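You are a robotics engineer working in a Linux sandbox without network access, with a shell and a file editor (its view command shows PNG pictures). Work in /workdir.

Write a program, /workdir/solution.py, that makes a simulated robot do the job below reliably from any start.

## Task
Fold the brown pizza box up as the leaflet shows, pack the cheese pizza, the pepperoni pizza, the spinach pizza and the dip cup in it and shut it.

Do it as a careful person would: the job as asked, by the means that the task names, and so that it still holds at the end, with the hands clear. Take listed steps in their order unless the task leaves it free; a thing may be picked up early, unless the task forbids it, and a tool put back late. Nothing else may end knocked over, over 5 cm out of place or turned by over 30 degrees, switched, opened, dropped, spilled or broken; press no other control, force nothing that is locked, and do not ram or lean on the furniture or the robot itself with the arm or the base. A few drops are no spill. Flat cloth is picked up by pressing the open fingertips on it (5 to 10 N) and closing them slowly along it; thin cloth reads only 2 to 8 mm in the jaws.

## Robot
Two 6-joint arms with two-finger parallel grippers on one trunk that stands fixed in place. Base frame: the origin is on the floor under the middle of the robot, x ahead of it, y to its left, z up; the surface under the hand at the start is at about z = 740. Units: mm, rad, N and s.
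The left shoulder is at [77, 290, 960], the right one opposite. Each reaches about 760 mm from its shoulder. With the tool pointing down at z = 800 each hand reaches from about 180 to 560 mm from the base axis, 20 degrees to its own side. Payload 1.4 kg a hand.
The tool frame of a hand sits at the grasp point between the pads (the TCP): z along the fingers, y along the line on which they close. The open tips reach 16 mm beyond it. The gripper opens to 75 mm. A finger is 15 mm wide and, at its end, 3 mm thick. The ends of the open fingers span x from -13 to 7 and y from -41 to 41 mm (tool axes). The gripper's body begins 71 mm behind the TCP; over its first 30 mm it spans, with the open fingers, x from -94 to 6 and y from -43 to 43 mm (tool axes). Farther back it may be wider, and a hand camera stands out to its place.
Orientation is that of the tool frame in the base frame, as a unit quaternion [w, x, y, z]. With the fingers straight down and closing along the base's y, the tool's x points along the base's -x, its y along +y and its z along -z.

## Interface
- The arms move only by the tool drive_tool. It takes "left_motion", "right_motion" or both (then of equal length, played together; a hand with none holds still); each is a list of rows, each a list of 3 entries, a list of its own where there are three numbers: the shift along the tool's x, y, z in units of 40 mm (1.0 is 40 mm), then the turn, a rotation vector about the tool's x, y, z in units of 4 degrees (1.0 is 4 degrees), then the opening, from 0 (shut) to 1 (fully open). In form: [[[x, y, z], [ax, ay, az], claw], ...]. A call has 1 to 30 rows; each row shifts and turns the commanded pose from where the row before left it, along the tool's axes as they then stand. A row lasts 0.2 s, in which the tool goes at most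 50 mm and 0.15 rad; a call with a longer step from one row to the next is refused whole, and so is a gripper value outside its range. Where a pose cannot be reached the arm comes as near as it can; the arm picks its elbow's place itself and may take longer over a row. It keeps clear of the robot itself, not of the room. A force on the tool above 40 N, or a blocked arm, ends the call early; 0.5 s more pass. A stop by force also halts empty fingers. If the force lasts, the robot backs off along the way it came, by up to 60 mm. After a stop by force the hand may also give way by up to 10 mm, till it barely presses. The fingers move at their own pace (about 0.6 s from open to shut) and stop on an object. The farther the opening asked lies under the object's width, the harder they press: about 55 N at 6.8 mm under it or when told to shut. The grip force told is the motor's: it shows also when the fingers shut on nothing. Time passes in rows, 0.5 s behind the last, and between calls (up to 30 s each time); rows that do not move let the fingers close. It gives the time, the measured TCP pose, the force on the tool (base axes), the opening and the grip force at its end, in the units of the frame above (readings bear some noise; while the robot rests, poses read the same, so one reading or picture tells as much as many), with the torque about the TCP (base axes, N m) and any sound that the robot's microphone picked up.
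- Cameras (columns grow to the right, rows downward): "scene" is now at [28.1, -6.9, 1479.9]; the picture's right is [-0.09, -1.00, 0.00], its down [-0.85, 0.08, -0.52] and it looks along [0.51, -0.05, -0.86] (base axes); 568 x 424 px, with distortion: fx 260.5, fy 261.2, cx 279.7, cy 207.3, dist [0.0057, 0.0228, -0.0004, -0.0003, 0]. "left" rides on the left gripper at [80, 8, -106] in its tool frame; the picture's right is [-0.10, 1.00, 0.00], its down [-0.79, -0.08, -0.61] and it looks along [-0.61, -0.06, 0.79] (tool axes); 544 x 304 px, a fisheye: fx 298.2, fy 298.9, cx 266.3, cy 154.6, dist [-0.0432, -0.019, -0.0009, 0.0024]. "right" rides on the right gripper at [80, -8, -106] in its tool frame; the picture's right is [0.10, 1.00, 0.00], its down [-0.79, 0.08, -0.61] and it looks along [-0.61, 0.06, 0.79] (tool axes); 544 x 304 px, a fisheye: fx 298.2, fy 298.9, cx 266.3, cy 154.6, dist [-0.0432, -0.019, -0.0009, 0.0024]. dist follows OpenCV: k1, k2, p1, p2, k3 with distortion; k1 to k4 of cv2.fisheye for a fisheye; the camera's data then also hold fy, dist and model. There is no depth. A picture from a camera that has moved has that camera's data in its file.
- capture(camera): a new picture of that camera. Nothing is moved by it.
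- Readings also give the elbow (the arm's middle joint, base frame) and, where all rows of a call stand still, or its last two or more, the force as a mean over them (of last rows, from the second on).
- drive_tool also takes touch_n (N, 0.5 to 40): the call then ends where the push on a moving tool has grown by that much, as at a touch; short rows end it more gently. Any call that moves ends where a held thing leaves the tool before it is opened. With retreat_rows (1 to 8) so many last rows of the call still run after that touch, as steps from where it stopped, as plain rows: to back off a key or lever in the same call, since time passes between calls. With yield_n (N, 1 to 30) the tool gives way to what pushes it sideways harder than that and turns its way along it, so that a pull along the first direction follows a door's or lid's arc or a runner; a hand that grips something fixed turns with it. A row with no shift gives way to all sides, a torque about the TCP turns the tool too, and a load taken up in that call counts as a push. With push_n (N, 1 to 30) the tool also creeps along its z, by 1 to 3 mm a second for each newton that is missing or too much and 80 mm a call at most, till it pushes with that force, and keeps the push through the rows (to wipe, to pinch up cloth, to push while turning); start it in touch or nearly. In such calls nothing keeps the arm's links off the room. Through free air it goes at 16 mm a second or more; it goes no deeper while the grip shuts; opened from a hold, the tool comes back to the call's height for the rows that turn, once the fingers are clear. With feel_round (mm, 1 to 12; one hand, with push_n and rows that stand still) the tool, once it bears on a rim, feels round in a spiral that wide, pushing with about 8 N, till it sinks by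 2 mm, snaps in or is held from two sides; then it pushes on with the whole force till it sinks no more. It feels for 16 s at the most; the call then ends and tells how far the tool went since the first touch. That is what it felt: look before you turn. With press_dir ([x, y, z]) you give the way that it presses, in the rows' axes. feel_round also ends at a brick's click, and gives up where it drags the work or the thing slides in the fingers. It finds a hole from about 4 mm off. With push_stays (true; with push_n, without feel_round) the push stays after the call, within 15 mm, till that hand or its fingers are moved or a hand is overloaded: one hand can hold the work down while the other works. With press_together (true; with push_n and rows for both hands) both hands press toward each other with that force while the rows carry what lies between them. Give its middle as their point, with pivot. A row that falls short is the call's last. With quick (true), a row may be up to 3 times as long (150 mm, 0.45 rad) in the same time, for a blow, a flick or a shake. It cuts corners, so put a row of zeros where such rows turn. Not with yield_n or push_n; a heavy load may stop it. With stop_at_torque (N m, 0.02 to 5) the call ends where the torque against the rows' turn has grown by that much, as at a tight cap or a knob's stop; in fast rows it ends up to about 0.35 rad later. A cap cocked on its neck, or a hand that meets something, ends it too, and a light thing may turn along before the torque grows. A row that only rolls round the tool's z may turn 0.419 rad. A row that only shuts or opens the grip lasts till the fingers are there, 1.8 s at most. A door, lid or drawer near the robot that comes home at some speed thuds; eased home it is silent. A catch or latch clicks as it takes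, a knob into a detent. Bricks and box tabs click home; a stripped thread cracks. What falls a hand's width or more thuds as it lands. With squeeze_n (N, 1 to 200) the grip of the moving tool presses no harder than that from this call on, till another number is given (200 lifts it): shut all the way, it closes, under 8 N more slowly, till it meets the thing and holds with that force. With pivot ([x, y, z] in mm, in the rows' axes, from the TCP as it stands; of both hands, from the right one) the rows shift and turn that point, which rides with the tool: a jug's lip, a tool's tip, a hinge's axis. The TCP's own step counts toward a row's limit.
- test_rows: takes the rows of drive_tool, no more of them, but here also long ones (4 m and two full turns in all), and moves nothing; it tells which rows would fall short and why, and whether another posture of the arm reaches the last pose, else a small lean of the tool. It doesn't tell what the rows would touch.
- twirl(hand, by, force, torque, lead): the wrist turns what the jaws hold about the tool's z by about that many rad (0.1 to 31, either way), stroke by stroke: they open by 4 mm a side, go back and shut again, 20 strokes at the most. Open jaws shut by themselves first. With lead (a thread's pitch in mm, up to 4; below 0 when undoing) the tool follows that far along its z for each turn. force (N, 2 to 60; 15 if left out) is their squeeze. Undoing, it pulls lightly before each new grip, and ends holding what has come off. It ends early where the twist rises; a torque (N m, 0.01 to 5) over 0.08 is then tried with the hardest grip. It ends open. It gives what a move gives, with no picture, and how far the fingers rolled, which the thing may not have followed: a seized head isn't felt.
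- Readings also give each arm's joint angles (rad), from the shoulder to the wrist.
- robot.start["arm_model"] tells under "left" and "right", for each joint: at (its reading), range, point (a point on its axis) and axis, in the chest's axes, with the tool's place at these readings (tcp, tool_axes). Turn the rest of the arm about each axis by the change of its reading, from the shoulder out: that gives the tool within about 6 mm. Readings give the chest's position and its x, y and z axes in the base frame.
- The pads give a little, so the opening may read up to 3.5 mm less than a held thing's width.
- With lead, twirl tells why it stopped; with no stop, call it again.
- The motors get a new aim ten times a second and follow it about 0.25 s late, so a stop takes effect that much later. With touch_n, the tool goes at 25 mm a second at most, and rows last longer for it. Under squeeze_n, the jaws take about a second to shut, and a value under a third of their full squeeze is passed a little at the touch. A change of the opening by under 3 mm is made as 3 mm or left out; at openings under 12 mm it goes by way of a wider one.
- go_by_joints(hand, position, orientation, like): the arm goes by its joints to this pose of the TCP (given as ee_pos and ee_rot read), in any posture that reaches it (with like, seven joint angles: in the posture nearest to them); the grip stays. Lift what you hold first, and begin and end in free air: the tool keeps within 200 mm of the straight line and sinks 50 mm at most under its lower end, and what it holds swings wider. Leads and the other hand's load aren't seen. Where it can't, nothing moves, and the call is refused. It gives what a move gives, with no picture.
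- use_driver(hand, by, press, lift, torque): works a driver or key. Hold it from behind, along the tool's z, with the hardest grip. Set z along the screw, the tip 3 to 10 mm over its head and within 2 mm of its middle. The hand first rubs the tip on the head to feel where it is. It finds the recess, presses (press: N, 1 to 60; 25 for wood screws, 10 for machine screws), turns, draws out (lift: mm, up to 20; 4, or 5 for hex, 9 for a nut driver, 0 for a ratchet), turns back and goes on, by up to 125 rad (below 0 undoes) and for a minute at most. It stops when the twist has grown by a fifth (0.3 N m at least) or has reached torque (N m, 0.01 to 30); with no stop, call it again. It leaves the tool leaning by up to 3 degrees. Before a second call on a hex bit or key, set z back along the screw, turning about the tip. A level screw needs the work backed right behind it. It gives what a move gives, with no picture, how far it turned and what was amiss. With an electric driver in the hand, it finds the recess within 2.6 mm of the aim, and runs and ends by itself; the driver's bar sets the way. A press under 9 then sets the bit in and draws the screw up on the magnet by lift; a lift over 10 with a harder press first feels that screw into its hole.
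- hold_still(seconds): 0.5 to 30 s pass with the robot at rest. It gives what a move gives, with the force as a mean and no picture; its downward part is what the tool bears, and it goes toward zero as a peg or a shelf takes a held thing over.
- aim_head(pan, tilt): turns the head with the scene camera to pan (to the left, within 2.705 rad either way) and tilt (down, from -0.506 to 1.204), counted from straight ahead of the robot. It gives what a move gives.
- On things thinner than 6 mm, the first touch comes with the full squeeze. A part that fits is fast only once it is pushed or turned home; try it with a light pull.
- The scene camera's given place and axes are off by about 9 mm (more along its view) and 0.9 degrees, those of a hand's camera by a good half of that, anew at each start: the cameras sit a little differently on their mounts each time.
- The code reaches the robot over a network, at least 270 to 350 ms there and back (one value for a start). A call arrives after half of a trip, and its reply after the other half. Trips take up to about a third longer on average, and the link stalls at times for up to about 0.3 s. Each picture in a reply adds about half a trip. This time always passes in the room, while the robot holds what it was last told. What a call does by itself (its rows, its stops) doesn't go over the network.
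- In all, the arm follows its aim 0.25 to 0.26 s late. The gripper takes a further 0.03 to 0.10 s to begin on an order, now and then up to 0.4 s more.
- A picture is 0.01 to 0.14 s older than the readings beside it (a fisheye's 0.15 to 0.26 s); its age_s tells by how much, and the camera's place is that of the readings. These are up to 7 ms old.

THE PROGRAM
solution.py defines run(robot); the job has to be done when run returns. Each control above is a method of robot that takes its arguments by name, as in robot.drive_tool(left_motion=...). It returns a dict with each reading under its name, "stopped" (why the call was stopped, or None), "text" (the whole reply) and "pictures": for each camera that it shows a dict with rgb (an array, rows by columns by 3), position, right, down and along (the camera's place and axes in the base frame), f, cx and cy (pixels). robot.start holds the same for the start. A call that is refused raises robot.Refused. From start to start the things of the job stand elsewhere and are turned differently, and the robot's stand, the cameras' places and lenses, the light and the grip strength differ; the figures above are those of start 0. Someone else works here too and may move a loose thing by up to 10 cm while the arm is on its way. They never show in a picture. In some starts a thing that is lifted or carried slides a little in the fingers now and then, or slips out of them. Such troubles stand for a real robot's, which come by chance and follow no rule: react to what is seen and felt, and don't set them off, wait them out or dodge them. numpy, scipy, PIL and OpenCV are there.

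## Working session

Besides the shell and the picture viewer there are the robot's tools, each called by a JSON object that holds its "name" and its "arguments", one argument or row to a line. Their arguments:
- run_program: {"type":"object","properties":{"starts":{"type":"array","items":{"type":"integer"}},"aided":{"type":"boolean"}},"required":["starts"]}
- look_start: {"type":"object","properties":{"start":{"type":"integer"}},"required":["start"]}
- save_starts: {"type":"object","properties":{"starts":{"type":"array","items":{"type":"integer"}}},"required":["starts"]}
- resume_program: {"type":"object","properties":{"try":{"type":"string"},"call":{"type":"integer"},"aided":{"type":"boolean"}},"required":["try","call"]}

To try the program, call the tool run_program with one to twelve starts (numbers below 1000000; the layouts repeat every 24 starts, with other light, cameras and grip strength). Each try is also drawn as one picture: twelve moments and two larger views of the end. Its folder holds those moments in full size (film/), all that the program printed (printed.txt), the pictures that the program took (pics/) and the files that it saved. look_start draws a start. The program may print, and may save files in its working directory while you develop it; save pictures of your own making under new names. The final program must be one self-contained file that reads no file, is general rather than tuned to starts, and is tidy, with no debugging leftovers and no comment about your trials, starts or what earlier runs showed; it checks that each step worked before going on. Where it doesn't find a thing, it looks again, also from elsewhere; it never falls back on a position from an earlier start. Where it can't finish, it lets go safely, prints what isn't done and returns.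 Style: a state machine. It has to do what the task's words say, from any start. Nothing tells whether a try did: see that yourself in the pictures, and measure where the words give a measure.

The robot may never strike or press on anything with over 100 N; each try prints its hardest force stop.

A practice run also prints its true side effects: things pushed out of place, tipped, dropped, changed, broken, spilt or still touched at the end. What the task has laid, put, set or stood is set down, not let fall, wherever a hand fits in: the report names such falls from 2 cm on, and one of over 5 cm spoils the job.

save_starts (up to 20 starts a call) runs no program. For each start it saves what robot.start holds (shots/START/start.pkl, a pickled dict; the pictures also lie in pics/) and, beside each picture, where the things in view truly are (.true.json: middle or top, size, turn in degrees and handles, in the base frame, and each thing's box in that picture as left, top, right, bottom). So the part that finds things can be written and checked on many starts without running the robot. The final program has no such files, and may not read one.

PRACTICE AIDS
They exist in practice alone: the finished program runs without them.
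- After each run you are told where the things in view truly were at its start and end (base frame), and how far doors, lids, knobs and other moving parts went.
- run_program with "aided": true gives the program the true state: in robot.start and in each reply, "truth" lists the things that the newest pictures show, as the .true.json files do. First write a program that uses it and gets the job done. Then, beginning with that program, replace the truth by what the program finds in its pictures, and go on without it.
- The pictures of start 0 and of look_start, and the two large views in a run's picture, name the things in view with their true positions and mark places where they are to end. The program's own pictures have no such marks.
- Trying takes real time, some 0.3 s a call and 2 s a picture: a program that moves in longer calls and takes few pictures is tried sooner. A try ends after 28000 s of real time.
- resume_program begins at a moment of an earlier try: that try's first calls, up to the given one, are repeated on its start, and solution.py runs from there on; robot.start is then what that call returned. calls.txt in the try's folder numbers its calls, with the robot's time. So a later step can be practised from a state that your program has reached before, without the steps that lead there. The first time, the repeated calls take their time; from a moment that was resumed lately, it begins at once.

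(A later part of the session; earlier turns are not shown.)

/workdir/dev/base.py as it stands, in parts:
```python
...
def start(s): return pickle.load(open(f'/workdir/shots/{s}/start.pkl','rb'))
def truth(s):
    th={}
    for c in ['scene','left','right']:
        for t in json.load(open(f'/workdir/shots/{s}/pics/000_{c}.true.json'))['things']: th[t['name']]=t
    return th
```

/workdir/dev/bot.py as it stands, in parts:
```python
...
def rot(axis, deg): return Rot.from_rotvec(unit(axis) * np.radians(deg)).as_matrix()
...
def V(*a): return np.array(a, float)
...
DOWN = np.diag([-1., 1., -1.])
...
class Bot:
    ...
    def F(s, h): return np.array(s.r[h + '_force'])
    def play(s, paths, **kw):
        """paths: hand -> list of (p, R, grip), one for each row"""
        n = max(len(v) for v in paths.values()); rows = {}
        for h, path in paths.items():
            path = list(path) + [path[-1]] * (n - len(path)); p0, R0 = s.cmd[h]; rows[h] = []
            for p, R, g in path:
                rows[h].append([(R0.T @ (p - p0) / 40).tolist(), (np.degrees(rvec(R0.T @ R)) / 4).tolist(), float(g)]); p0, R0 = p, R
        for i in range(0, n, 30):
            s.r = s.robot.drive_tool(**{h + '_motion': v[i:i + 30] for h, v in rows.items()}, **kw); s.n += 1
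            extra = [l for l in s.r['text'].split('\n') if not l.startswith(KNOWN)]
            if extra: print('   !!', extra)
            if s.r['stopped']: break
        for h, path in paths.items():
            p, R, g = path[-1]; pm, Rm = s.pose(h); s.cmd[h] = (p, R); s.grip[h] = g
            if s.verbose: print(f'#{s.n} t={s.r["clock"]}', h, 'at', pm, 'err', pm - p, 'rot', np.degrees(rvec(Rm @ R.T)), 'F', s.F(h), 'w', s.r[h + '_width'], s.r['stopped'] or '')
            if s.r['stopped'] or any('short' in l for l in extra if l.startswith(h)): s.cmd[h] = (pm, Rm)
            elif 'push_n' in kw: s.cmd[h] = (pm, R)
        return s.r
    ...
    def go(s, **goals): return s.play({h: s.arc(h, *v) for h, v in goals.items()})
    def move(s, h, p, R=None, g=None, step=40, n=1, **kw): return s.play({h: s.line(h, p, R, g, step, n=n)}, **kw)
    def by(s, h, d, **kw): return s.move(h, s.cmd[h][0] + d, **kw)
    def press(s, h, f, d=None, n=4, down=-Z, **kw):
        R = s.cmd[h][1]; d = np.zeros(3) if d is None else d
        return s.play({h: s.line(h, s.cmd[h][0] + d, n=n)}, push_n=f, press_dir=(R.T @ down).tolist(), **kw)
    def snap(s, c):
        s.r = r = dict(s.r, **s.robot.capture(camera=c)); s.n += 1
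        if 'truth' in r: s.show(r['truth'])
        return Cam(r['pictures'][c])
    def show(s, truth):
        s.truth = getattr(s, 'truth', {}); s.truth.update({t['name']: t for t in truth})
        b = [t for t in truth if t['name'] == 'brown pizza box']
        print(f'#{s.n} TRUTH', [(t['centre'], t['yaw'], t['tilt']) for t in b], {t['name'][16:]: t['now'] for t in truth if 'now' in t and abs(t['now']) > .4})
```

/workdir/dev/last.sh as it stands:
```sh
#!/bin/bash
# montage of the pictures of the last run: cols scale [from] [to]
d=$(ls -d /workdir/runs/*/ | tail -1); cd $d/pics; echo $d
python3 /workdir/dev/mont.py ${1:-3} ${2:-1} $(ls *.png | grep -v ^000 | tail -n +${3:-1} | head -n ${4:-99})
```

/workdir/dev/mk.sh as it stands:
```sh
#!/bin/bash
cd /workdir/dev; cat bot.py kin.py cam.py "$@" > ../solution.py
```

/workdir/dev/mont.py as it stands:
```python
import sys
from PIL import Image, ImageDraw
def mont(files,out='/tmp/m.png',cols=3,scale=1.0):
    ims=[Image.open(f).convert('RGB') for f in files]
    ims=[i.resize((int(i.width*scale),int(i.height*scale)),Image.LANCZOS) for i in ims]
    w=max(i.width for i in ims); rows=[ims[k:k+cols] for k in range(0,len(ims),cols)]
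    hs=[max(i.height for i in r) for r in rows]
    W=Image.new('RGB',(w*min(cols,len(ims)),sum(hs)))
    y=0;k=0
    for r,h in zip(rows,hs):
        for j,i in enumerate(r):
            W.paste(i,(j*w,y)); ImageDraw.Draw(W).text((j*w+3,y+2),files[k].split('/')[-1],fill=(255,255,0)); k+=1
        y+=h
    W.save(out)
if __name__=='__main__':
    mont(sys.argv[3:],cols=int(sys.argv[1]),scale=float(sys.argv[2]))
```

View /tmp/m.png

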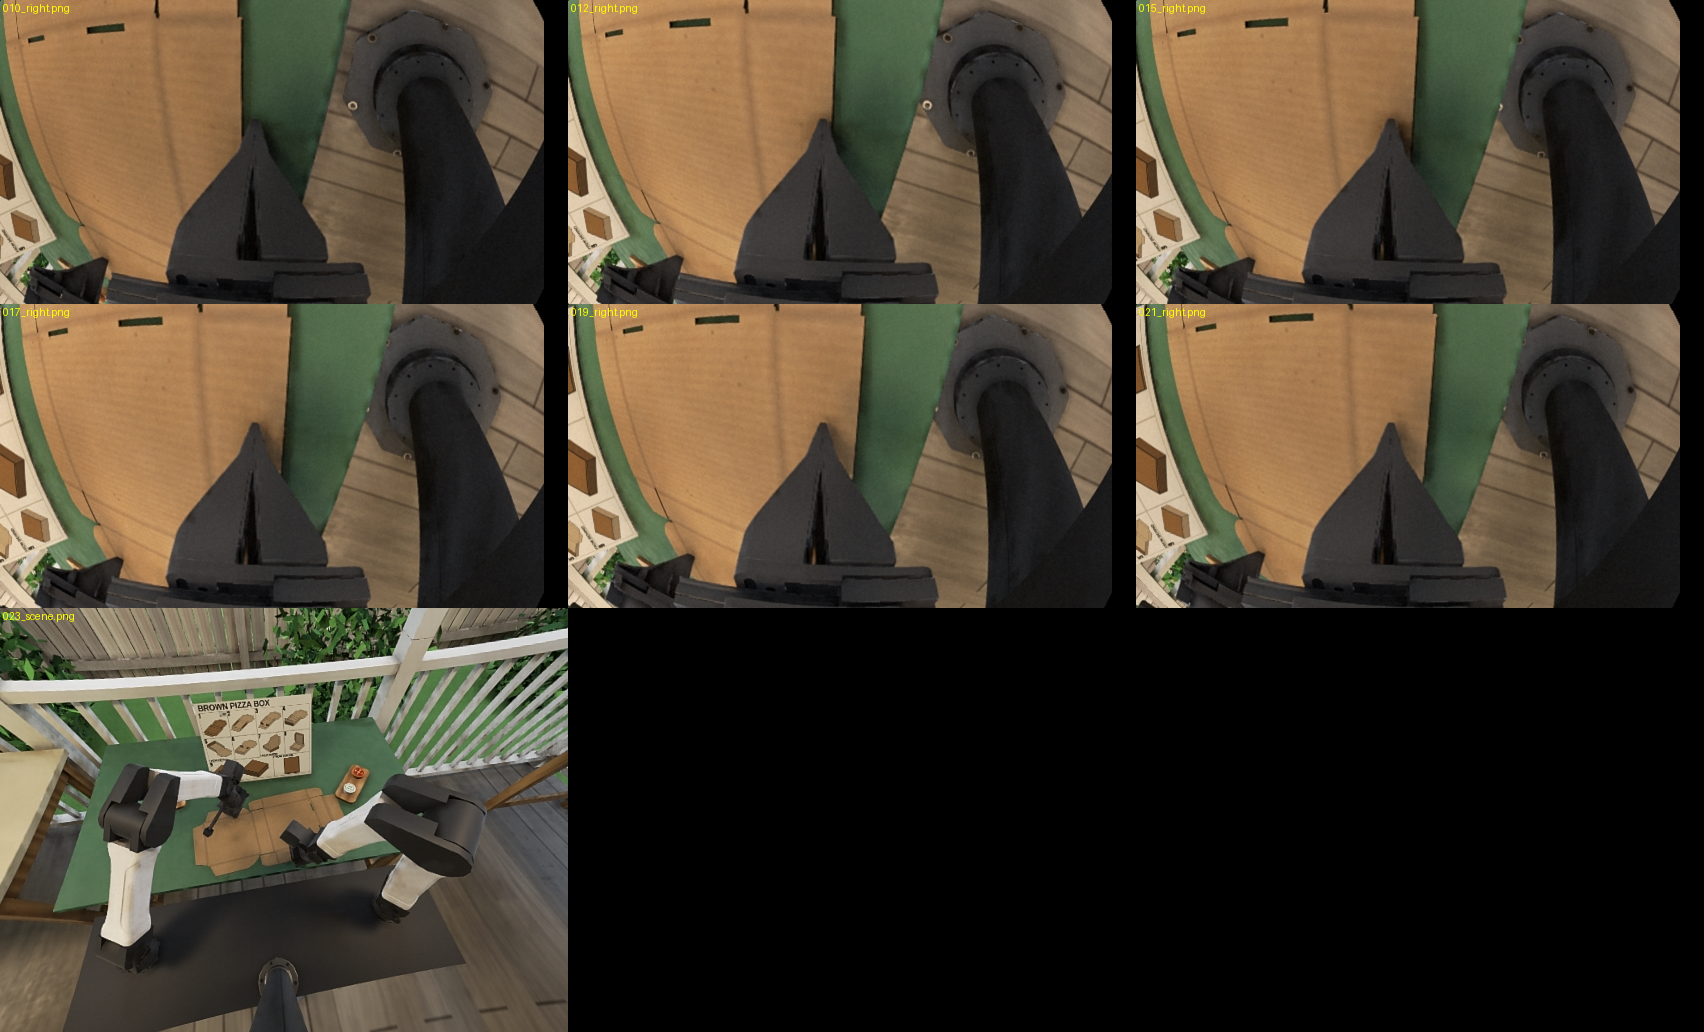

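```bash
cd /workdir/dev; python3 - <<'E'
s=open('bot.py').read()
s=s.replace("any('short' in l for l in extra if l.startswith(h))","any('short' in l for l in extra)")
open('bot.py','w').write(s)
E
cat > e4.py <<'E'
def run(robot):
    b = Bot(robot); b.show(robot.start['truth'])
    t = b.truth['brown pizza box']; c = V(*t['centre'][:2], 740); B = rot(Z, t['yaw'])
    W = lambda x, y, z: c + B @ V(x, y, z)
    Rl = rot(Z, -45) @ rot(Y, -30) @ DOWN
    tipl = W(30, 85, 3)
    Rr = rot(B @ Y, -35) @ B @ rot(Z, 90) @ DOWN      # closing line along box x
    tcp = lambda tip: tip - 16 * Rr[:, 2]
    b.go(left=(tipl + 40 * Z - 16 * Rl[:, 2], Rl, 0.))
    b.go(right=(tcp(W(-155, -60, 50)), Rr, 0.))
    b.by('left', -30 * Z)
    b.press('left', 12, n=10, push_stays=True)
    b.move('right', tcp(W(-155, -60, -14)))
    b.move('right', tcp(W(-132, -60, -14)))
    b.snap('right'); b.verbose = False
    def at(a, r=42): a = np.radians(a); return tcp(W(-91.5 - r * np.cos(a), -60, 1.5 + r * np.sin(a)) + 3 * (B @ V(-np.sin(a), 0, -np.cos(a))))
    def sweep(a0, a1): b.play({'right': [(at(a), Rr, 0) for a in np.linspace(a0, a1, 8)]})
    a0 = -10
    for a1 in (30, 60, 90, 120, 150):
        sweep(a0, a1); print('F', b.F('right')); b.snap('right')
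        a0 = max(-10, a1 - 90); sweep(a1, a0); b.snap('right')
    robot.hold_still(seconds=10); b.snap('right')
    robot.hold_still(seconds=30); b.snap('right'); b.snap('scene')
E
./mk.sh e4.py
```

```text
(no output)
```

{"name": "run_program", "arguments": {
  "starts": [8],
  "aided": true
}}

```text
start 8: the program crashed; ended at 14 s after 8 calls; force stops 0; side effects: pizza box is still touched; picture: runs/008_start8/film.png
truly, at the start (base frame, mm): brown pizza box middle [393.0, -63.0, 741.0], turned -3.0 degrees; cheese pizza middle [529.0, 551.0, 760.0], turned 112.0 degrees; brown pizza box inside top [393.0, -61.0, 743.0], turned -3.0 degrees; pepperoni pizza middle [603.0, -350.0, 760.0], turned 156.0 degrees; spinach pizza middle [436.0, 514.0, 760.0], turned -168.0 degrees; dip cup middle [513.0, -394.0, 762.0], turned 116.0 degrees; brown pizza box left front ear middle [271.0, -178.0, 741.0], turned to -0.0 degrees (shut 90.0, open 0.0); brown pizza box left side middle [278.0, -56.0, 741.0], turned to 0.0 degrees (shut 90.0, open 0.0); brown pizza box front wall middle [386.0, -183.0, 741.0], turned to -0.0 degrees (shut 90.0, open 0.0); brown pizza box wall top middle [384.0, -210.0, 741.0], turned to -0.0 degrees (shut 90.0, open 0.0); brown pizza box inner wall middle [383.0, -237.0, 741.0], turned to 0.0 degrees (shut 90.0, open 0.0); brown pizza box left back ear middle [285.0, 64.0, 741.0], turned to 0.0 degrees (shut 90.0, open 0.0); brown pizza box right front ear middle [501.0, -192.0, 741.0], turned to -0.0 degrees (shut 90.0, open 0.0); brown pizza box back wall middle [400.0, 58.0, 741.0], turned to -0.0 degrees (shut 90.0, open 0.0); brown pizza box right side middle [509.0, -69.0, 741.0], turned to 0.0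 degrees (shut 90.0, open 0.0); serving board middle [482.0, 532.0, 746.0], turned 112.0 degrees
truly, at the end (base frame, mm): brown pizza box middle [394.0, -63.0, 741.0], turned -3.0 degrees; cheese pizza middle [529.0, 551.0, 760.0], turned 112.0 degrees; brown pizza box inside top [394.0, -61.0, 743.0], turned -3.0 degrees; pepperoni pizza middle [603.0, -350.0, 760.0], turned 156.0 degrees; spinach pizza middle [436.0, 514.0, 760.0], turned -168.0 degrees; dip cup middle [513.0, -394.0, 762.0], turned 116.0 degrees; brown pizza box back wall middle [401.0, 57.0, 741.0], turned to 0.0 degrees (shut 90.0, open 0.0); brown pizza box left side middle [278.0, -56.0, 742.0], turned to 0.0 degrees (shut 90.0, open 0.0); brown pizza box left front ear middle [271.0, -178.0, 742.0], turned to -0.0 degrees (shut 90.0, open 0.0); brown pizza box right back ear middle [516.0, 50.0, 742.0], turned to 0.0 degrees (shut 90.0, open 0.0); brown pizza box right side middle [509.0, -70.0, 742.0], turned to 0.0 degrees (shut 90.0, open 0.0); brown pizza box left back ear middle [286.0, 64.0, 742.0], turned to 0.0 degrees (shut 90.0, open 0.0); brown pizza box lid middle [408.0, 173.0, 742.0], turned to -0.0 degrees (shut 90.0, open 0.0); brown pizza box right lid wing middle [514.0, 170.0, 742.0], turned to 0.0 degrees (shut 90.0, open 0.0); brown pizza box front wall middle [387.0, -184.0, 742.0], turned to -0.0 degrees (shut 90.0, open 0.0); brown pizza box wall top middle [385.0, -211.0, 742.0], turned to -0.0 degrees (shut 90.0, open 0.0)
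truly, parts that move: brown pizza box left front ear turns from 90 (shut) to 0 (open) degrees: -0 at the start, -0 to -0 on the way, -0 at the end; brown pizza box left side turns from 90 (shut) to 0 (open) degrees: 0 at the start, 0 to 0 on the way, 0 at the end; brown pizza box front wall turns from 90 (shut) to 0 (open) degrees: -0 at the start, -0 to -0 on the way, -0 at the end; brown pizza box wall top turns from 90 (shut) to 0 (open) degrees: -0 at the start, -0 to -0 on the way, -0 at the end; brown pizza box inner wall turns from 90 (shut) to 0 (open) degrees: 0 at the start, 0 to 0 on the way, 0 at the end; brown pizza box left back ear turns from 90 (shut) to 0 (open) degrees: 0 at the start, 0 to 0 on the way, 0 at the end; brown pizza box right front ear turns from 90 (shut) to 0 (open) degrees: -0 at the start, -0 to -0 on the way, -0 at the end; brown pizza box back wall turns from 90 (shut) to 0 (open) degrees: -0 at the start, -0 to -0 on the way, 0 at the end
#0 TRUTH [([393.0, -63.0, 741.0], -3.0, 0)] {}
#1 t=3.9 left at [421.5  31.8 795.4] err [-0.2  5.8 -1.5] rot [ 1.1  0.5 -0.3] F [-2.   0.3  1.5] w 0.0 
   !! ["right hand out of reach, approached as far as the arm can: row 11 (row 11: the arm would meet the robot's body; short by 10.0 mm and 0.087 rad)"]
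#2 t=6.9 right at [ 243.2 -101.4  828.1] err [17.3 12.9 25. ] rot [  6.    7.9 -17.2] F [0.  0.8 1.5] w 0.0 
#3 t=8.0 left at [420.3  29.6 765.1] err [-1.4  3.6 -1.8] rot [ 1.1  0.9 -0.3] F [-0.2 -1.2  2.6] w 0.0 
#4 t=10.8 left at [422.8  27.9 758. ] err [ 1.1  1.9 -8.9] rot [ 0.5  0.2 -0.1] F [-2.7  2.7 15.5] w 0.0 
   !! ["right hand out of reach, approached as far as the arm can: row 2 (row 2: the arm would meet the robot's body; short by 5.0 mm and 0.0 rad)"]
#5 t=12.1 right at [ 234.8 -114.9  774.4] err [ 8.9 -0.6 35.3] rot [-1.2  0.1  0.5] F [0.3 0.  1.6] w 0.0 
   !! ["right hand out of reach, approached as far as the arm can: row 1 (row 1: the arm would meet the robot's body; short by 39.0 mm and 0.0 rad)"]
#6 t=13.1 right at [ 236.4 -110.8  773.9] err [-12.5   4.7  34.8] rot [ 1.  -0.4  0.2] F [1.2 0.5 2.4] w 0.0 
#7 TRUTH [([394.0, -63.0, 741.0], -3.0, 0)] {}
Traceback (most recent call last):
  File "solution.py", line 160, in run
    sweep(a0, a1); print('F', b.F('right')); b.snap('right')
    ~~~~~^^^^^^^^
  File "solution.py", line 157, in sweep
    def sweep(a0, a1): b.play({'right': [(at(a), Rr, 0) for a in np.linspace(a0, a1, 8)]})
                       ~~~~~~^^^^^^^^^^^^^^^^^^^^^^^^^^^^^^^^^^^^^^^^^^^^^^^^^^^^^^^^^^^^^
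  File "solution.py", line 40, in play
    s.r = s.robot.drive_tool(**{h + '_motion': v[i:i + 30] for h, v in rows.items()}, **kw); s.n += 1
          ~~~~~~~~~~~~~~~~~~^^^^^^^^^^^^^^^^^^^^^^^^^^^^^^^^^^^^^^^^^^^^^^^^^^^^^^^^^^^^^^^
Refused: row 1 steps farther than a row can; nothing moved
```

```bash
cd /workdir/dev; ./last.sh 4 0.8
```

```text
/workdir/runs/008_start8/
```

View /tmp/m.png

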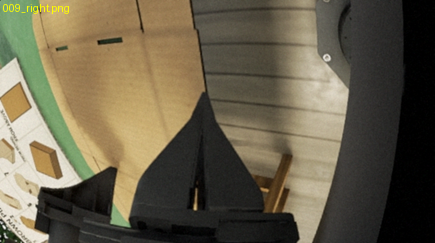

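```bash
cd /workdir/dev; cat > e4.py <<'E'
def run(robot):
    b = Bot(robot); b.show(robot.start['truth'])
    t = b.truth['brown pizza box']; c = V(*t['centre'][:2], 740); B = rot(Z, t['yaw'])
    W = lambda x, y, z: c + B @ V(x, y, z)
    Rl = rot(Z, -45) @ rot(Y, -35) @ DOWN
    tipl = W(30, 85, 3)
    Rr = rot(B @ Y, -14) @ B @ rot(Z, 90) @ DOWN      # closing line along box x ; tool +y = -x
    tcp = lambda tip, w=75: tip - Rr @ V(0, w / 2, 16)
    b.go(left=(tipl + 40 * Z - 16 * Rl[:, 2], Rl, 0.))
    b.go(right=(tcp(W(-146, -60, 40)), Rr, 1.))
    b.verbose = False
    b.by('left', -30 * Z)
    b.press('left', 12, n=10, push_stays=True)
    b.by('right', -30 * Z); b.verbose = True
    b.press('right', 2, n=10)
    b.snap('right')
    b.by('right', 0 * Z, g=0., n=10, squeeze_n=4)
    b.snap('right')
    for k in range(4):
        b.by('right', 8 * Z, n=4); b.snap('right')
    b.snap('scene')
E
./mk.sh e4.py
```

```text
(no output)
```

{"name": "run_program", "arguments": {
  "starts": [4],
  "aided": true
}}

```text
start 4: the program ran to its end; ended at 32 s after 18 calls; force stops 0; side effects: pizza box back is still touched; picture: runs/009_start4/film.png
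truly, at the start (base frame, mm): brown pizza box middle [466.0, -72.0, 741.0], turned 5.0 degrees; cheese pizza middle [469.0, 381.0, 760.0], turned -53.0 degrees; brown pizza box inside top [466.0, -70.0, 743.0], turned 5.0 degrees; pepperoni pizza middle [594.0, -483.0, 760.0], turned 113.0 degrees; spinach pizza middle [548.0, 441.0, 760.0], turned 27.0 degrees; dip cup middle [498.0, -454.0, 762.0], turned 73.0 degrees; brown pizza box left front ear middle [362.0, -204.0, 741.0], turned to -0.0 degrees (shut 90.0, open 0.0); brown pizza box left side middle [351.0, -82.0, 741.0], turned to 0.0 degrees (shut 90.0, open 0.0); brown pizza box front wall middle [477.0, -192.0, 741.0], turned to -0.0 degrees (shut 90.0, open 0.0); brown pizza box wall top middle [479.0, -219.0, 741.0], turned to -0.0 degrees (shut 90.0, open 0.0); brown pizza box inner wall middle [482.0, -246.0, 741.0], turned to 0.0 degrees (shut 90.0, open 0.0); brown pizza box left back ear middle [340.0, 37.0, 741.0], turned to 0.0 degrees (shut 90.0, open 0.0); brown pizza box right front ear middle [592.0, -183.0, 741.0], turned to -0.0 degrees (shut 90.0, open 0.0); brown pizza box back wall middle [454.0, 49.0, 741.0], turned to -0.0 degrees (shut 90.0, open 0.0); brown pizza box right side middle [581.0, -61.0, 741.0], turned to 0.0 degrees (shut 90.0, open 0.0); brown pizza box lid flap middle [433.0, 274.0, 741.0], turned to 0.0 degrees (shut 90.0, open 0.0)
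truly, at the end (base frame, mm): brown pizza box middle [469.0, -74.0, 741.0], turned 5.0 degrees; cheese pizza middle [469.0, 381.0, 760.0], turned -53.0 degrees; brown pizza box inside top [469.0, -73.0, 743.0], turned 5.0 degrees; pepperoni pizza middle [594.0, -483.0, 760.0], turned 113.0 degrees; spinach pizza middle [548.0, 441.0, 760.0], turned 27.0 degrees; dip cup middle [498.0, -454.0, 762.0], turned 73.0 degrees; brown pizza box back wall middle [458.0, 46.0, 741.0], turned to 0.0 degrees (shut 90.0, open 0.0); brown pizza box left side middle [354.0, -85.0, 742.0], turned to 0.0 degrees (shut 90.0, open 0.0); brown pizza box left front ear middle [365.0, -207.0, 742.0], turned to -0.0 degrees (shut 90.0, open 0.0); brown pizza box right back ear middle [573.0, 56.0, 742.0], turned to 0.0 degrees (shut 90.0, open 0.0); brown pizza box lid middle [448.0, 161.0, 741.0], turned to -0.0 degrees (shut 90.0, open 0.0); brown pizza box right side middle [584.0, -64.0, 742.0], turned to 0.0 degrees (shut 90.0, open 0.0); brown pizza box left back ear middle [344.0, 35.0, 742.0], turned to 0.0 degrees (shut 90.0, open 0.0); brown pizza box front wall middle [480.0, -195.0, 742.0], turned to -0.0 degrees (shut 90.0, open 0.0); brown pizza box wall top middle [483.0, -222.0, 742.0], turned to -0.0 degrees (shut 90.0, open 0.0); brown pizza box right lid wing middle [553.0, 174.0, 742.0], turned to 0.0 degrees (shut 90.0, open 0.0)
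truly, parts that move: brown pizza box left front ear turns from 90 (shut) to 0 (open) degrees: -0 at the start, -0 to -0 on the way, -0 at the end; brown pizza box left side turns from 90 (shut) to 0 (open) degrees: 0 at the start, 0 to 0 on the way, 0 at the end; brown pizza box front wall turns from 90 (shut) to 0 (open) degrees: -0 at the start, -0 to -0 on the way, -0 at the end; brown pizza box wall top turns from 90 (shut) to 0 (open) degrees: -0 at the start, -0 to -0 on the way, -0 at the end; brown pizza box inner wall turns from 90 (shut) to 0 (open) degrees: 0 at the start, 0 to 0 on the way, 0 at the end; brown pizza box left back ear turns from 90 (shut) to 0 (open) degrees: 0 at the start, 0 to 0 on the way, 0 at the end; brown pizza box right front ear turns from 90 (shut) to 0 (open) degrees: -0 at the start, -0 to -0 on the way, -0 at the end; brown pizza box back wall turns from 90 (shut) to 0 (open) degrees: -0 at the start, -0 to -0 on the way, 0 at the end
#0 TRUTH [([466.0, -72.0, 741.0], 5.0, 0)] {}
#1 t=3.7 left at [478.1  27.5 796.2] err [-3.9  5.7  0.1] rot [ 1.3  0.7 -0.2] F [-1.5  0.5  1.8] w 0.0 
#2 t=7.1 right at [ 353.  -142.6  804.8] err [-5.2 -0.9  0.2] rot [ 0.3  1.3 -1.6] F [0.2 0.  1.6] w 75.0 
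#6 t=14.9 right at [ 357.1 -141.1  767.5] err [-1.1  0.6 -7.1] rot [ 0.1  0.3 -0.3] F [-0.9 -0.4  2.3] w 75.0 
#7 TRUTH [([468.0, -73.0, 741.0], 5.0, 0)] {}
#8 t=22.6 right at [ 358.7 -140.3  766.9] err [ 1.6  0.8 -0.6] rot [ 0.4  0.  -0.2] F [-1.6 -0.8  0.4] w 0.0 
#9 TRUTH [([469.0, -74.0, 741.0], 5.0, 0)] {}
#10 t=24.7 right at [ 357.9 -140.3  772.1] err [ 0.8  0.8 -3.4] rot [ 0.3  0.1 -0.1] F [ 1.6 -0.6 -3.8] w 0.0 
#11 TRUTH [([469.0, -74.0, 741.0], 5.0, 0)] {}
#12 t=26.9 right at [ 358.7 -140.1  780.2] err [ 1.6  1.  -3.3] rot [ 0.3  0.1 -0.2] F [ 2.3  1.1 -3.2] w 0.0 
#13 TRUTH [([469.0, -74.0, 741.0], 5.0, 0)] {}
#14 t=29.0 right at [ 358.5 -140.1  787.9] err [ 1.4  1.  -3.6] rot [ 0.3  0.1 -0.1] F [-0.5 -0.5 -2.7] w 0.0 
#15 TRUTH [([469.0, -74.0, 741.0], 5.0, 0)] {}
#16 t=31.1 right at [ 358.5 -140.3  795.3] err [ 1.4  0.8 -4.2] rot [ 0.1  0.3 -0.2] F [ 0.5  0.2 -2.9] w 0.0 
#17 TRUTH [([469.0, -74.0, 741.0], 5.0, 0)] {}
#18 TRUTH [([469.0, -74.0, 741.0], 5.0, 0)] {}
```

```bash
cd /workdir/dev; ./last.sh 4 0.8
```

```text
/workdir/runs/009_start4/
```

View /tmp/m.png

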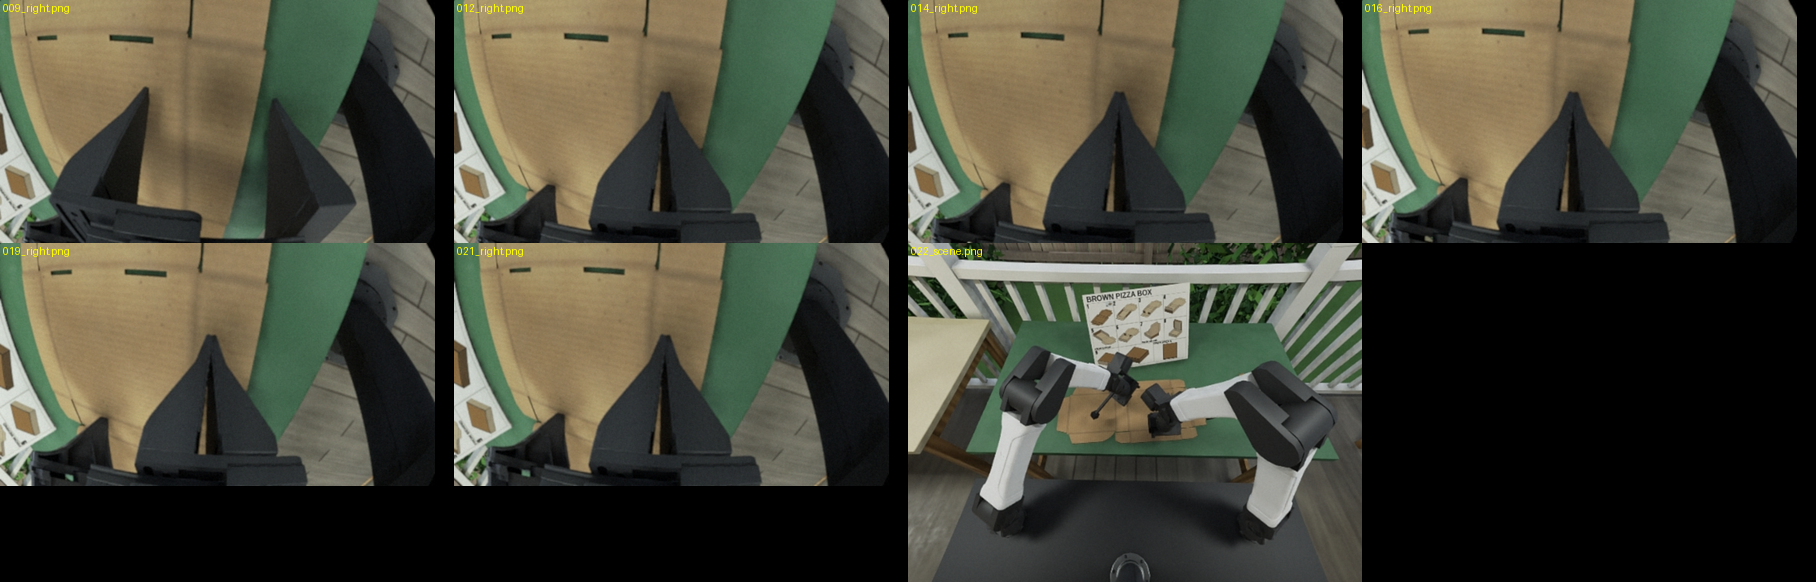

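```bash
cd /workdir/dev; python3 - <<'E'
s=open('bot.py').read()
s=s.replace("'w', s.r[h + '_width'],","'w', s.r[h + '_width'], s.r[h + '_finger_force'],")
open('bot.py','w').write(s)
E
cat > e4.py <<'E'
def run(robot):
    b = Bot(robot); b.show(robot.start['truth'])
    t = b.truth['brown pizza box']; c = V(*t['centre'][:2], 740); B = rot(Z, t['yaw'])
    W = lambda x, y, z: c + B @ V(x, y, z)
    Rl = rot(Z, -45) @ rot(Y, -35) @ DOWN
    tipl = W(30, 85, 3)
    Rr = rot(B @ Y, -8) @ B @ rot(Z, 90) @ DOWN      # closing line along box x ; tool +y = -x
    tcp = lambda tip, w=75: tip - Rr @ V(0, w / 2, 16)
    b.verbose = False
    b.go(left=(tipl + 40 * Z - 16 * Rl[:, 2], Rl, 0.))
    b.go(right=(tcp(W(-140, -60, 40)), Rr, 1.))
    b.by('left', -30 * Z)
    b.press('left', 12, n=10, push_stays=True)
    b.by('right', -30 * Z); b.verbose = True
    b.press('right', 5, n=12)
    b.snap('right')
    for w in (70, 65, 60, 55):
        b.by('right', 0 * Z, g=w / 75, n=3, squeeze_n=6)
        b.snap('right')
    for k in range(4):
        b.by('right', 5 * Z, n=2); b.snap('right')
E
./mk.sh e4.py
cat > crop.py <<'E'
import sys,glob
from PIL import Image, ImageDraw
d=sorted(glob.glob('/workdir/runs/*/'))[-1]
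cam=sys.argv[1]; box=list(map(int,sys.argv[2:6])); sc=float(sys.argv[6]); cols=int(sys.argv[7])
fs=[f for f in sorted(glob.glob(d+f'pics/*_{cam}.png')) if '/000_' not in f]
if len(sys.argv)>8: fs=eval('fs['+sys.argv[8]+']')
w,h=int((box[2]-box[0])*sc),int((box[3]-box[1])*sc)
W=Image.new('RGB',(w*cols,h*((len(fs)+cols-1)//cols)))
for i,f in enumerate(fs):
    W.paste(Image.open(f).crop(box).resize((w,h),Image.LANCZOS),((i%cols)*w,(i//cols)*h)); ImageDraw.Draw(W).text(((i%cols)*w+2,(i//cols)*h),f[-14:],fill=(255,255,0))
W.save('/tmp/m.png')
E
```

```text
(no output)
```

{"name": "run_program", "arguments": {
  "starts": [4],
  "aided": true
}}

```text
start 4: the program ran to its end; ended at 31 s after 23 calls; force stops 0; side effects: pizza box back is still touched; picture: runs/010_start4/film.png
truly, at the start (base frame, mm): brown pizza box middle [466.0, -72.0, 741.0], turned 5.0 degrees; cheese pizza middle [469.0, 381.0, 760.0], turned -53.0 degrees; brown pizza box inside top [466.0, -70.0, 743.0], turned 5.0 degrees; pepperoni pizza middle [594.0, -483.0, 760.0], turned 113.0 degrees; spinach pizza middle [548.0, 441.0, 760.0], turned 27.0 degrees; dip cup middle [498.0, -454.0, 762.0], turned 73.0 degrees; brown pizza box left front ear middle [362.0, -204.0, 741.0], turned to -0.0 degrees (shut 90.0, open 0.0); brown pizza box left side middle [351.0, -82.0, 741.0], turned to 0.0 degrees (shut 90.0, open 0.0); brown pizza box front wall middle [477.0, -192.0, 741.0], turned to -0.0 degrees (shut 90.0, open 0.0); brown pizza box wall top middle [479.0, -219.0, 741.0], turned to -0.0 degrees (shut 90.0, open 0.0); brown pizza box inner wall middle [482.0, -246.0, 741.0], turned to 0.0 degrees (shut 90.0, open 0.0); brown pizza box left back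 ear middle [340.0, 37.0, 741.0], turned to 0.0 degrees (shut 90.0, open 0.0); brown pizza box right front ear middle [592.0, -183.0, 741.0], turned to -0.0 degrees (shut 90.0, open 0.0); brown pizza box back wall middle [454.0, 49.0, 741.0], turned to -0.0 degrees (shut 90.0, open 0.0); brown pizza box right side middle [581.0, -61.0, 741.0], turned to 0.0 degrees (shut 90.0, open 0.0); brown pizza box lid flap middle [433.0, 274.0, 741.0], turned to 0.0 degrees (shut 90.0, open 0.0)
truly, at the end (base frame, mm): brown pizza box middle [473.0, -75.0, 741.0], turned 6.0 degrees; cheese pizza middle [469.0, 381.0, 760.0], turned -53.0 degrees; brown pizza box inside top [473.0, -74.0, 743.0], turned 6.0 degrees; pepperoni pizza middle [594.0, -483.0, 760.0], turned 113.0 degrees; spinach pizza middle [548.0, 441.0, 760.0], turned 27.0 degrees; dip cup middle [498.0, -454.0, 762.0], turned 73.0 degrees; brown pizza box back wall middle [461.0, 45.0, 741.0], turned to 0.0 degrees (shut 90.0, open 0.0); brown pizza box left side middle [358.0, -87.0, 742.0], turned to 0.0 degrees (shut 90.0, open 0.0); brown pizza box left front ear middle [370.0, -209.0, 742.0], turned to -0.0 degrees (shut 90.0, open 0.0); brown pizza box right back ear middle [575.0, 56.0, 742.0], turned to 0.0 degrees (shut 90.0, open 0.0); brown pizza box front wall middle [485.0, -195.0, 742.0], turned to -0.0 degrees (shut 90.0, open 0.0); brown pizza box lid middle [449.0, 160.0, 741.0], turned to 0.0 degrees (shut 90.0, open 0.0); brown pizza box right side middle [588.0, -64.0, 742.0], turned to 0.0 degrees (shut 90.0, open 0.0); brown pizza box left back ear middle [346.0, 33.0, 742.0], turned to 0.1 degrees (shut 90.0, open 0.0); brown pizza box wall top middle [488.0, -223.0, 742.0], turned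 to -0.0 degrees (shut 90.0, open 0.0); brown pizza box right lid wing middle [554.0, 174.0, 742.0], turned to 0.0 degrees (shut 90.0, open 0.0)
truly, parts that move: brown pizza box left front ear turns from 90 (shut) to 0 (open) degrees: -0 at the start, -0 to -0 on the way, -0 at the end; brown pizza box left side turns from 90 (shut) to 0 (open) degrees: 0 at the start, 0 to 0 on the way, 0 at the end; brown pizza box front wall turns from 90 (shut) to 0 (open) degrees: -0 at the start, -0 to -0 on the way, -0 at the end; brown pizza box wall top turns from 90 (shut) to 0 (open) degrees: -0 at the start, -0 to -0 on the way, -0 at the end; brown pizza box inner wall turns from 90 (shut) to 0 (open) degrees: 0 at the start, 0 to 0 on the way, -0 at the end; brown pizza box left back ear turns from 90 (shut) to 0 (open) degrees: 0 at the start, 0 to 0.1 on the way, 0.1 at the end; brown pizza box right front ear turns from 90 (shut) to 0 (open) degrees: -0 at the start, -0 to -0 on the way, -0 at the end; brown pizza box back wall turns from 90 (shut) to 0 (open) degrees: -0 at the start, -0 to -0 on the way, 0 at the end
#0 TRUTH [([466.0, -72.0, 741.0], 5.0, 0)] {}
#6 t=15.3 right at [ 365.3 -140.7  760.5] err [ -1.2   0.2 -10.6] rot [-0.1  0.3 -0.5] F [-1.2 -0.8  4.7] w 75.0 0.2 
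#7 TRUTH [([468.0, -73.0, 741.0], 5.0, 0)] {}
#8 t=17.2 right at [ 364.2 -141.2  759.9] err [-1.1 -0.5 -0.6] rot [-0.3  0.4 -0.5] F [-0.3  0.6  3.6] w 69.0 0.1 
#9 TRUTH [([468.0, -73.0, 741.0], 5.0, 0)] {}
#10 t=19.2 right at [ 364.4 -140.8  760. ] err [-0.9 -0.1 -0.5] rot [-0.2  0.4 -0.5] F [-3.4 -0.9  0.9] w 66.0 0.0 
#11 TRUTH [([468.0, -74.0, 741.0], 5.0, 0)] {}
#12 t=21.4 right at [ 363.7 -141.2  760. ] err [-1.6 -0.5 -0.5] rot [-0.3  0.6 -0.5] F [-2.8 -1.2  0.6] w 59.0 0.3 
#13 TRUTH [([470.0, -74.0, 741.0], 6.0, 0)] {}
#14 t=23.3 right at [ 363.7 -142.3  759.9] err [-1.6 -1.6 -0.6] rot [-0.3  0.7 -0.5] F [1.6 0.8 0.4] w 55.1 0.1 
#15 TRUTH [([472.0, -75.0, 741.0], 6.0, 0)] {}
#16 t=25.0 right at [ 364.6 -141.6  762.7] err [-0.7 -0.9 -2.8] rot [-0.   0.4 -0.4] F [ 1.2  0.4 -2.6] w 55.1 0.0 
#17 TRUTH [([472.0, -75.0, 741.0], 6.0, 0)] {}
#18 t=26.8 right at [ 366.1 -140.6  767.2] err [ 0.8  0.1 -3.3] rot [ 0.2 -0.1 -0.4] F [ 0.   0.5 -1.9] w 55.1 0.0 
#19 TRUTH [([473.0, -75.0, 741.0], 6.0, 0)] {}
#20 t=28.5 right at [ 366.2 -140.3  772.1] err [ 0.9  0.4 -3.4] rot [ 0.2 -0.  -0.3] F [ 0.8  0.1 -3. ] w 55.1 0.0 
#21 TRUTH [([473.0, -75.0, 741.0], 6.0, 0)] {}
#22 t=30.2 right at [ 365.7 -140.1  777.4] err [ 0.4  0.6 -3.1] rot [ 0.2 -0.1 -0.2] F [ 0.3  0.1 -2.9] w 55.1 0.0 
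#23 TRUTH [([473.0, -75.0, 741.0], 6.0, 0)] {}
```

```bash
cd /workdir/dev; python3 crop.py right 270 70 400 190 2.5 5
```

```text
(no output)
```

View /tmp/m.png

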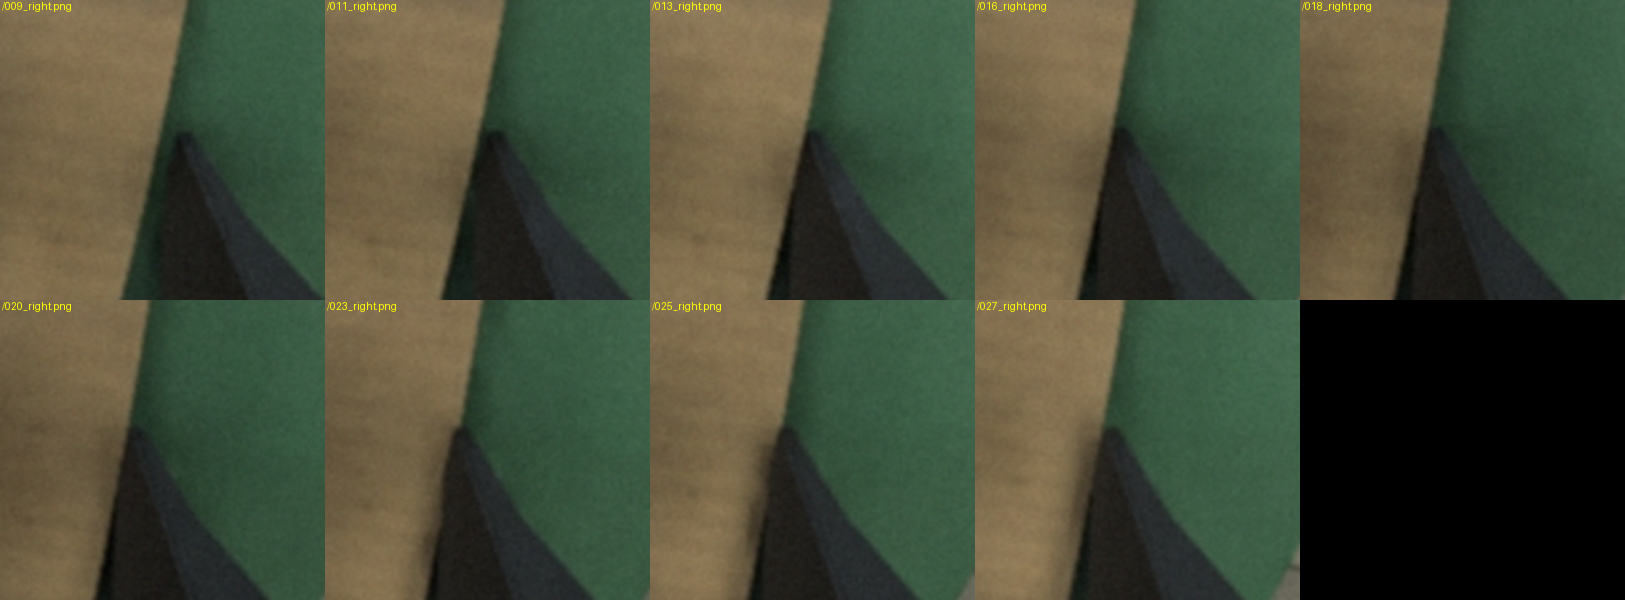

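```bash
cd /workdir/dev; cat > e4.py <<'E'
def run(robot):
    b = Bot(robot); b.show(robot.start['truth'])
    t = b.truth['brown pizza box']; c = V(*t['centre'][:2], 740); B = rot(Z, t['yaw'])
    W = lambda x, y, z: c + B @ V(x, y, z)
    Rl = rot(Z, -70) @ rot(Y, -35) @ DOWN
    Rr = rot(B @ Y, -1) @ B @ rot(Z, 90) @ DOWN      # closing line along box x ; tool +y = -x
    tcp = lambda tip, w=75: tip - Rr @ V(0, w / 2, 16)
    b.verbose = False
    b.go(left=(V(350, 100, 790), Rl, 1.))
    b.go(right=(tcp(W(-141, -30, 40)), Rr, 1.))
    b.by('right', -30 * Z); b.verbose = True
    b.press('right', 8, n=14)
    b.snap('left')
    for w in (68, 62):
        b.by('right', 0 * Z, g=w / 75, n=3, squeeze_n=8)
        b.snap('left')
    w = 62
    for k in range(5):
        p, R = b.cmd['right']; piv = p + R @ V(0, -w / 2, 16); w -= 3
        Q = rot(B @ Y, 4); b.move('right', piv - Q @ R @ V(0, -w / 2, 16), Q @ R, g=w / 75, n=3)
        b.snap('left')
    for k in range(4):
        p, R = b.cmd['right']; piv = p + R @ V(0, -w / 2, 16); w -= 10
        Q = rot(B @ Y, 0); b.move('right', piv - Q @ R @ V(0, -w / 2, 16) - 4 * B @ X, Q @ R, g=w / 75, n=3)
        b.snap('left')
E
./mk.sh e4.py
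```

```text
(no output)
```

{"name": "run_program", "arguments": {
  "starts": [4],
  "aided": true
}}

```text
start 4: the program ran to its end; ended at 41 s after 27 calls; force stops 0; side effects: pizza box is still touched; picture: runs/011_start4/film.png
truly, at the start (base frame, mm): brown pizza box middle [466.0, -72.0, 741.0], turned 5.0 degrees; cheese pizza middle [469.0, 381.0, 760.0], turned -53.0 degrees; brown pizza box inside top [466.0, -70.0, 743.0], turned 5.0 degrees; pepperoni pizza middle [594.0, -483.0, 760.0], turned 113.0 degrees; spinach pizza middle [548.0, 441.0, 760.0], turned 27.0 degrees; dip cup middle [498.0, -454.0, 762.0], turned 73.0 degrees; brown pizza box left front ear middle [362.0, -204.0, 741.0], turned to -0.0 degrees (shut 90.0, open 0.0); brown pizza box left side middle [351.0, -82.0, 741.0], turned to 0.0 degrees (shut 90.0, open 0.0); brown pizza box front wall middle [477.0, -192.0, 741.0], turned to -0.0 degrees (shut 90.0, open 0.0); brown pizza box wall top middle [479.0, -219.0, 741.0], turned to -0.0 degrees (shut 90.0, open 0.0); brown pizza box inner wall middle [482.0, -246.0, 741.0], turned to 0.0 degrees (shut 90.0, open 0.0); brown pizza box left back ear middle [340.0, 37.0, 741.0], turned to 0.0 degrees (shut 90.0, open 0.0); brown pizza box right front ear middle [592.0, -183.0, 741.0], turned to -0.0 degrees (shut 90.0, open 0.0); brown pizza box back wall middle [454.0, 49.0, 741.0], turned to -0.0 degrees (shut 90.0, open 0.0); brown pizza box right side middle [581.0, -61.0, 741.0], turned to 0.0 degrees (shut 90.0, open 0.0); brown pizza box lid flap middle [433.0, 274.0, 741.0], turned to 0.0 degrees (shut 90.0, open 0.0)
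truly, at the end (base frame, mm): brown pizza box middle [464.0, -73.0, 741.0], turned 5.0 degrees; cheese pizza middle [469.0, 381.0, 760.0], turned -53.0 degrees; brown pizza box inside top [464.0, -71.0, 743.0], turned 5.0 degrees; pepperoni pizza middle [594.0, -483.0, 760.0], turned 113.0 degrees; spinach pizza middle [548.0, 441.0, 760.0], turned 27.0 degrees; dip cup middle [498.0, -454.0, 762.0], turned 73.0 degrees; brown pizza box left side middle [349.0, -82.0, 742.0], turned to 1.3 degrees (shut 90.0, open 0.0); brown pizza box left lid wing middle [339.0, 157.0, 742.0], turned to 0.0 degrees (shut 90.0, open 0.0); brown pizza box left back ear middle [339.0, 38.0, 742.0], turned to 0.0 degrees (shut 90.0, open 0.0); brown pizza box left front ear middle [359.0, -204.0, 742.0], turned to 0.0 degrees (shut 90.0, open 0.0); brown pizza box lid middle [445.0, 163.0, 742.0], turned to -0.0 degrees (shut 90.0, open 0.0); brown pizza box front wall middle [474.0, -193.0, 742.0], turned to 0.0 degrees (shut 90.0, open 0.0); brown pizza box back wall middle [454.0, 48.0, 742.0], turned to 0.0 degrees (shut 90.0, open 0.0); brown pizza box wall top middle [476.0, -220.0, 742.0], turned to -0.0 degrees (shut 90.0, open 0.0); brown pizza box inner wall middle [478.0, -247.0, 742.0], turned to -0.0 degrees (shut 90.0, open 0.0); brown pizza box lid flap middle [436.0, 273.0, 742.0], turned to 0.0 degrees (shut 90.0, open 0.0)
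truly, parts that move: brown pizza box left front ear turns from 90 (shut) to 0 (open) degrees: -0 at the start, -0 to -0 on the way, 0 at the end; brown pizza box left side turns from 90 (shut) to 0 (open) degrees: 0 at the start, 0 to 1.3 on the way, 1.3 at the end; brown pizza box front wall turns from 90 (shut) to 0 (open) degrees: -0 at the start, -0 to -0 on the way, 0 at the end; brown pizza box wall top turns from 90 (shut) to 0 (open) degrees: -0 at the start, -0 to -0 on the way, -0 at the end; brown pizza box inner wall turns from 90 (shut) to 0 (open) degrees: 0 at the start, 0 to 0 on the way, -0 at the end; brown pizza box left back ear turns from 90 (shut) to 0 (open) degrees: 0 at the start, 0 to 0 on the way, 0 at the end; brown pizza box right front ear turns from 90 (shut) to 0 (open) degrees: -0 at the start, -0 to -0 on the way, -0 at the end; brown pizza box back wall turns from 90 (shut) to 0 (open) degrees: -0 at the start, -0 to -0 on the way, 0 at the end
#0 TRUTH [([466.0, -72.0, 741.0], 5.0, 0)] {}
#4 t=11.0 right at [ 363.2 -112.9  755.7] err [ -2.  -2. -11.] rot [-0.5  0.3 -0.5] F [-4.2 -1.2 10.9] w 75.0 0.0 
#5 TRUTH [([466.0, -72.0, 741.0], 5.0, 0)] {}
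#6 t=13.1 right at [ 363.3 -112.7  755.9] err [0.1 0.2 0.2] rot [-0.6  0.1 -0.2] F [ 2.9  2.8 11. ] w 69.5 1.1 
#7 TRUTH [([466.0, -71.0, 741.0], 5.0, 0)] {}
#8 t=19.8 right at [ 363.1 -112.9  755.7] err [-0.1  0.   0. ] rot [-0.8  0.2 -0.4] F [-3.7  0.   9.9] w 66.5 4.8 
#9 TRUTH [([467.0, -71.0, 741.0], 5.0, 0)] {}
#10 t=22.3 right at [ 365.9 -112.3  758.1] err [0.1 0.4 0.3] rot [-0.6  0.1 -0.8] F [-5.5 -0.9  8.4] w 59.7 0.0 
#11 TRUTH [([472.0, -70.0, 741.0], 6.0, 0)] {'left side': 1.3}
#12 t=24.2 right at [ 368.2 -112.   760.2] err [-0.4  0.4  0.7] rot [-0.9 -0.2 -0.8] F [-4.6  0.   9.1] w 56.4 0.0 
#13 TRUTH [([471.0, -71.0, 741.0], 6.0, 0)] {'left side': 1.3}
#14 t=26.1 right at [ 370.5 -112.   762.2] err [-1.   0.2  1.2] rot [-0.9  0.  -0.8] F [-5.3  0.3  7.9] w 53.0 0.1 
#15 TRUTH [([471.0, -71.0, 741.0], 6.0, 0)] {'left side': 1.3}
#16 t=28.1 right at [ 372.7 -112.   764.1] err [-1.7 -0.1  1.9] rot [-0.8  0.3 -0.7] F [-4.8 -1.3  9.3] w 50.0 0.1 
#17 TRUTH [([471.0, -71.0, 741.0], 6.0, 0)] {'left side': 1.3}
#18 t=30.0 right at [ 375.4 -111.8  765.5] err [-2.  -0.1  2.5] rot [-0.7  0.6 -0.9] F [-4.  -1.   8.9] w 46.8 0.0 
#19 TRUTH [([470.0, -71.0, 741.0], 6.0, 0)] {'left side': 1.3}
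#20 t=32.1 right at [ 376.7 -111.7  764.2] err [-1.4 -0.1  2.8] rot [-0.9  0.7 -0.6] F [-5.2 -1.1  9.7] w 37.6 0.0 
#21 TRUTH [([469.0, -71.0, 741.0], 5.0, 0)] {'left side': 1.3}
#22 t=34.5 right at [ 378.7 -111.7  762.5] err [-0.2 -0.2  2.7] rot [-0.7  0.4 -0.5] F [-1.9 -0.1  9.5] w 28.1 0.1 
#23 TRUTH [([468.0, -72.0, 741.0], 5.0, 0)] {'left side': 1.3}
#24 t=36.8 right at [ 380.1 -111.3  761.1] err [0.5 0.2 3. ] rot [-0.9  0.4 -0.5] F [-3.9 -1.3  9.7] w 18.5 0.0 
#25 TRUTH [([466.0, -72.0, 741.0], 5.0, 0)] {'left side': 1.3}
#26 t=40.0 right at [ 381.2 -111.3  759.5] err [0.9 0.1 3. ] rot [-0.7  0.2 -0.4] F [-1.5  0.8  9.5] w 7.0 0.1 
#27 TRUTH [([464.0, -73.0, 741.0], 5.0, 0)] {'left side': 1.3}
```

```bash
cd /workdir/dev; python3 crop.py left 150 70 400 260 1.5 4
```

```text
(no output)
```

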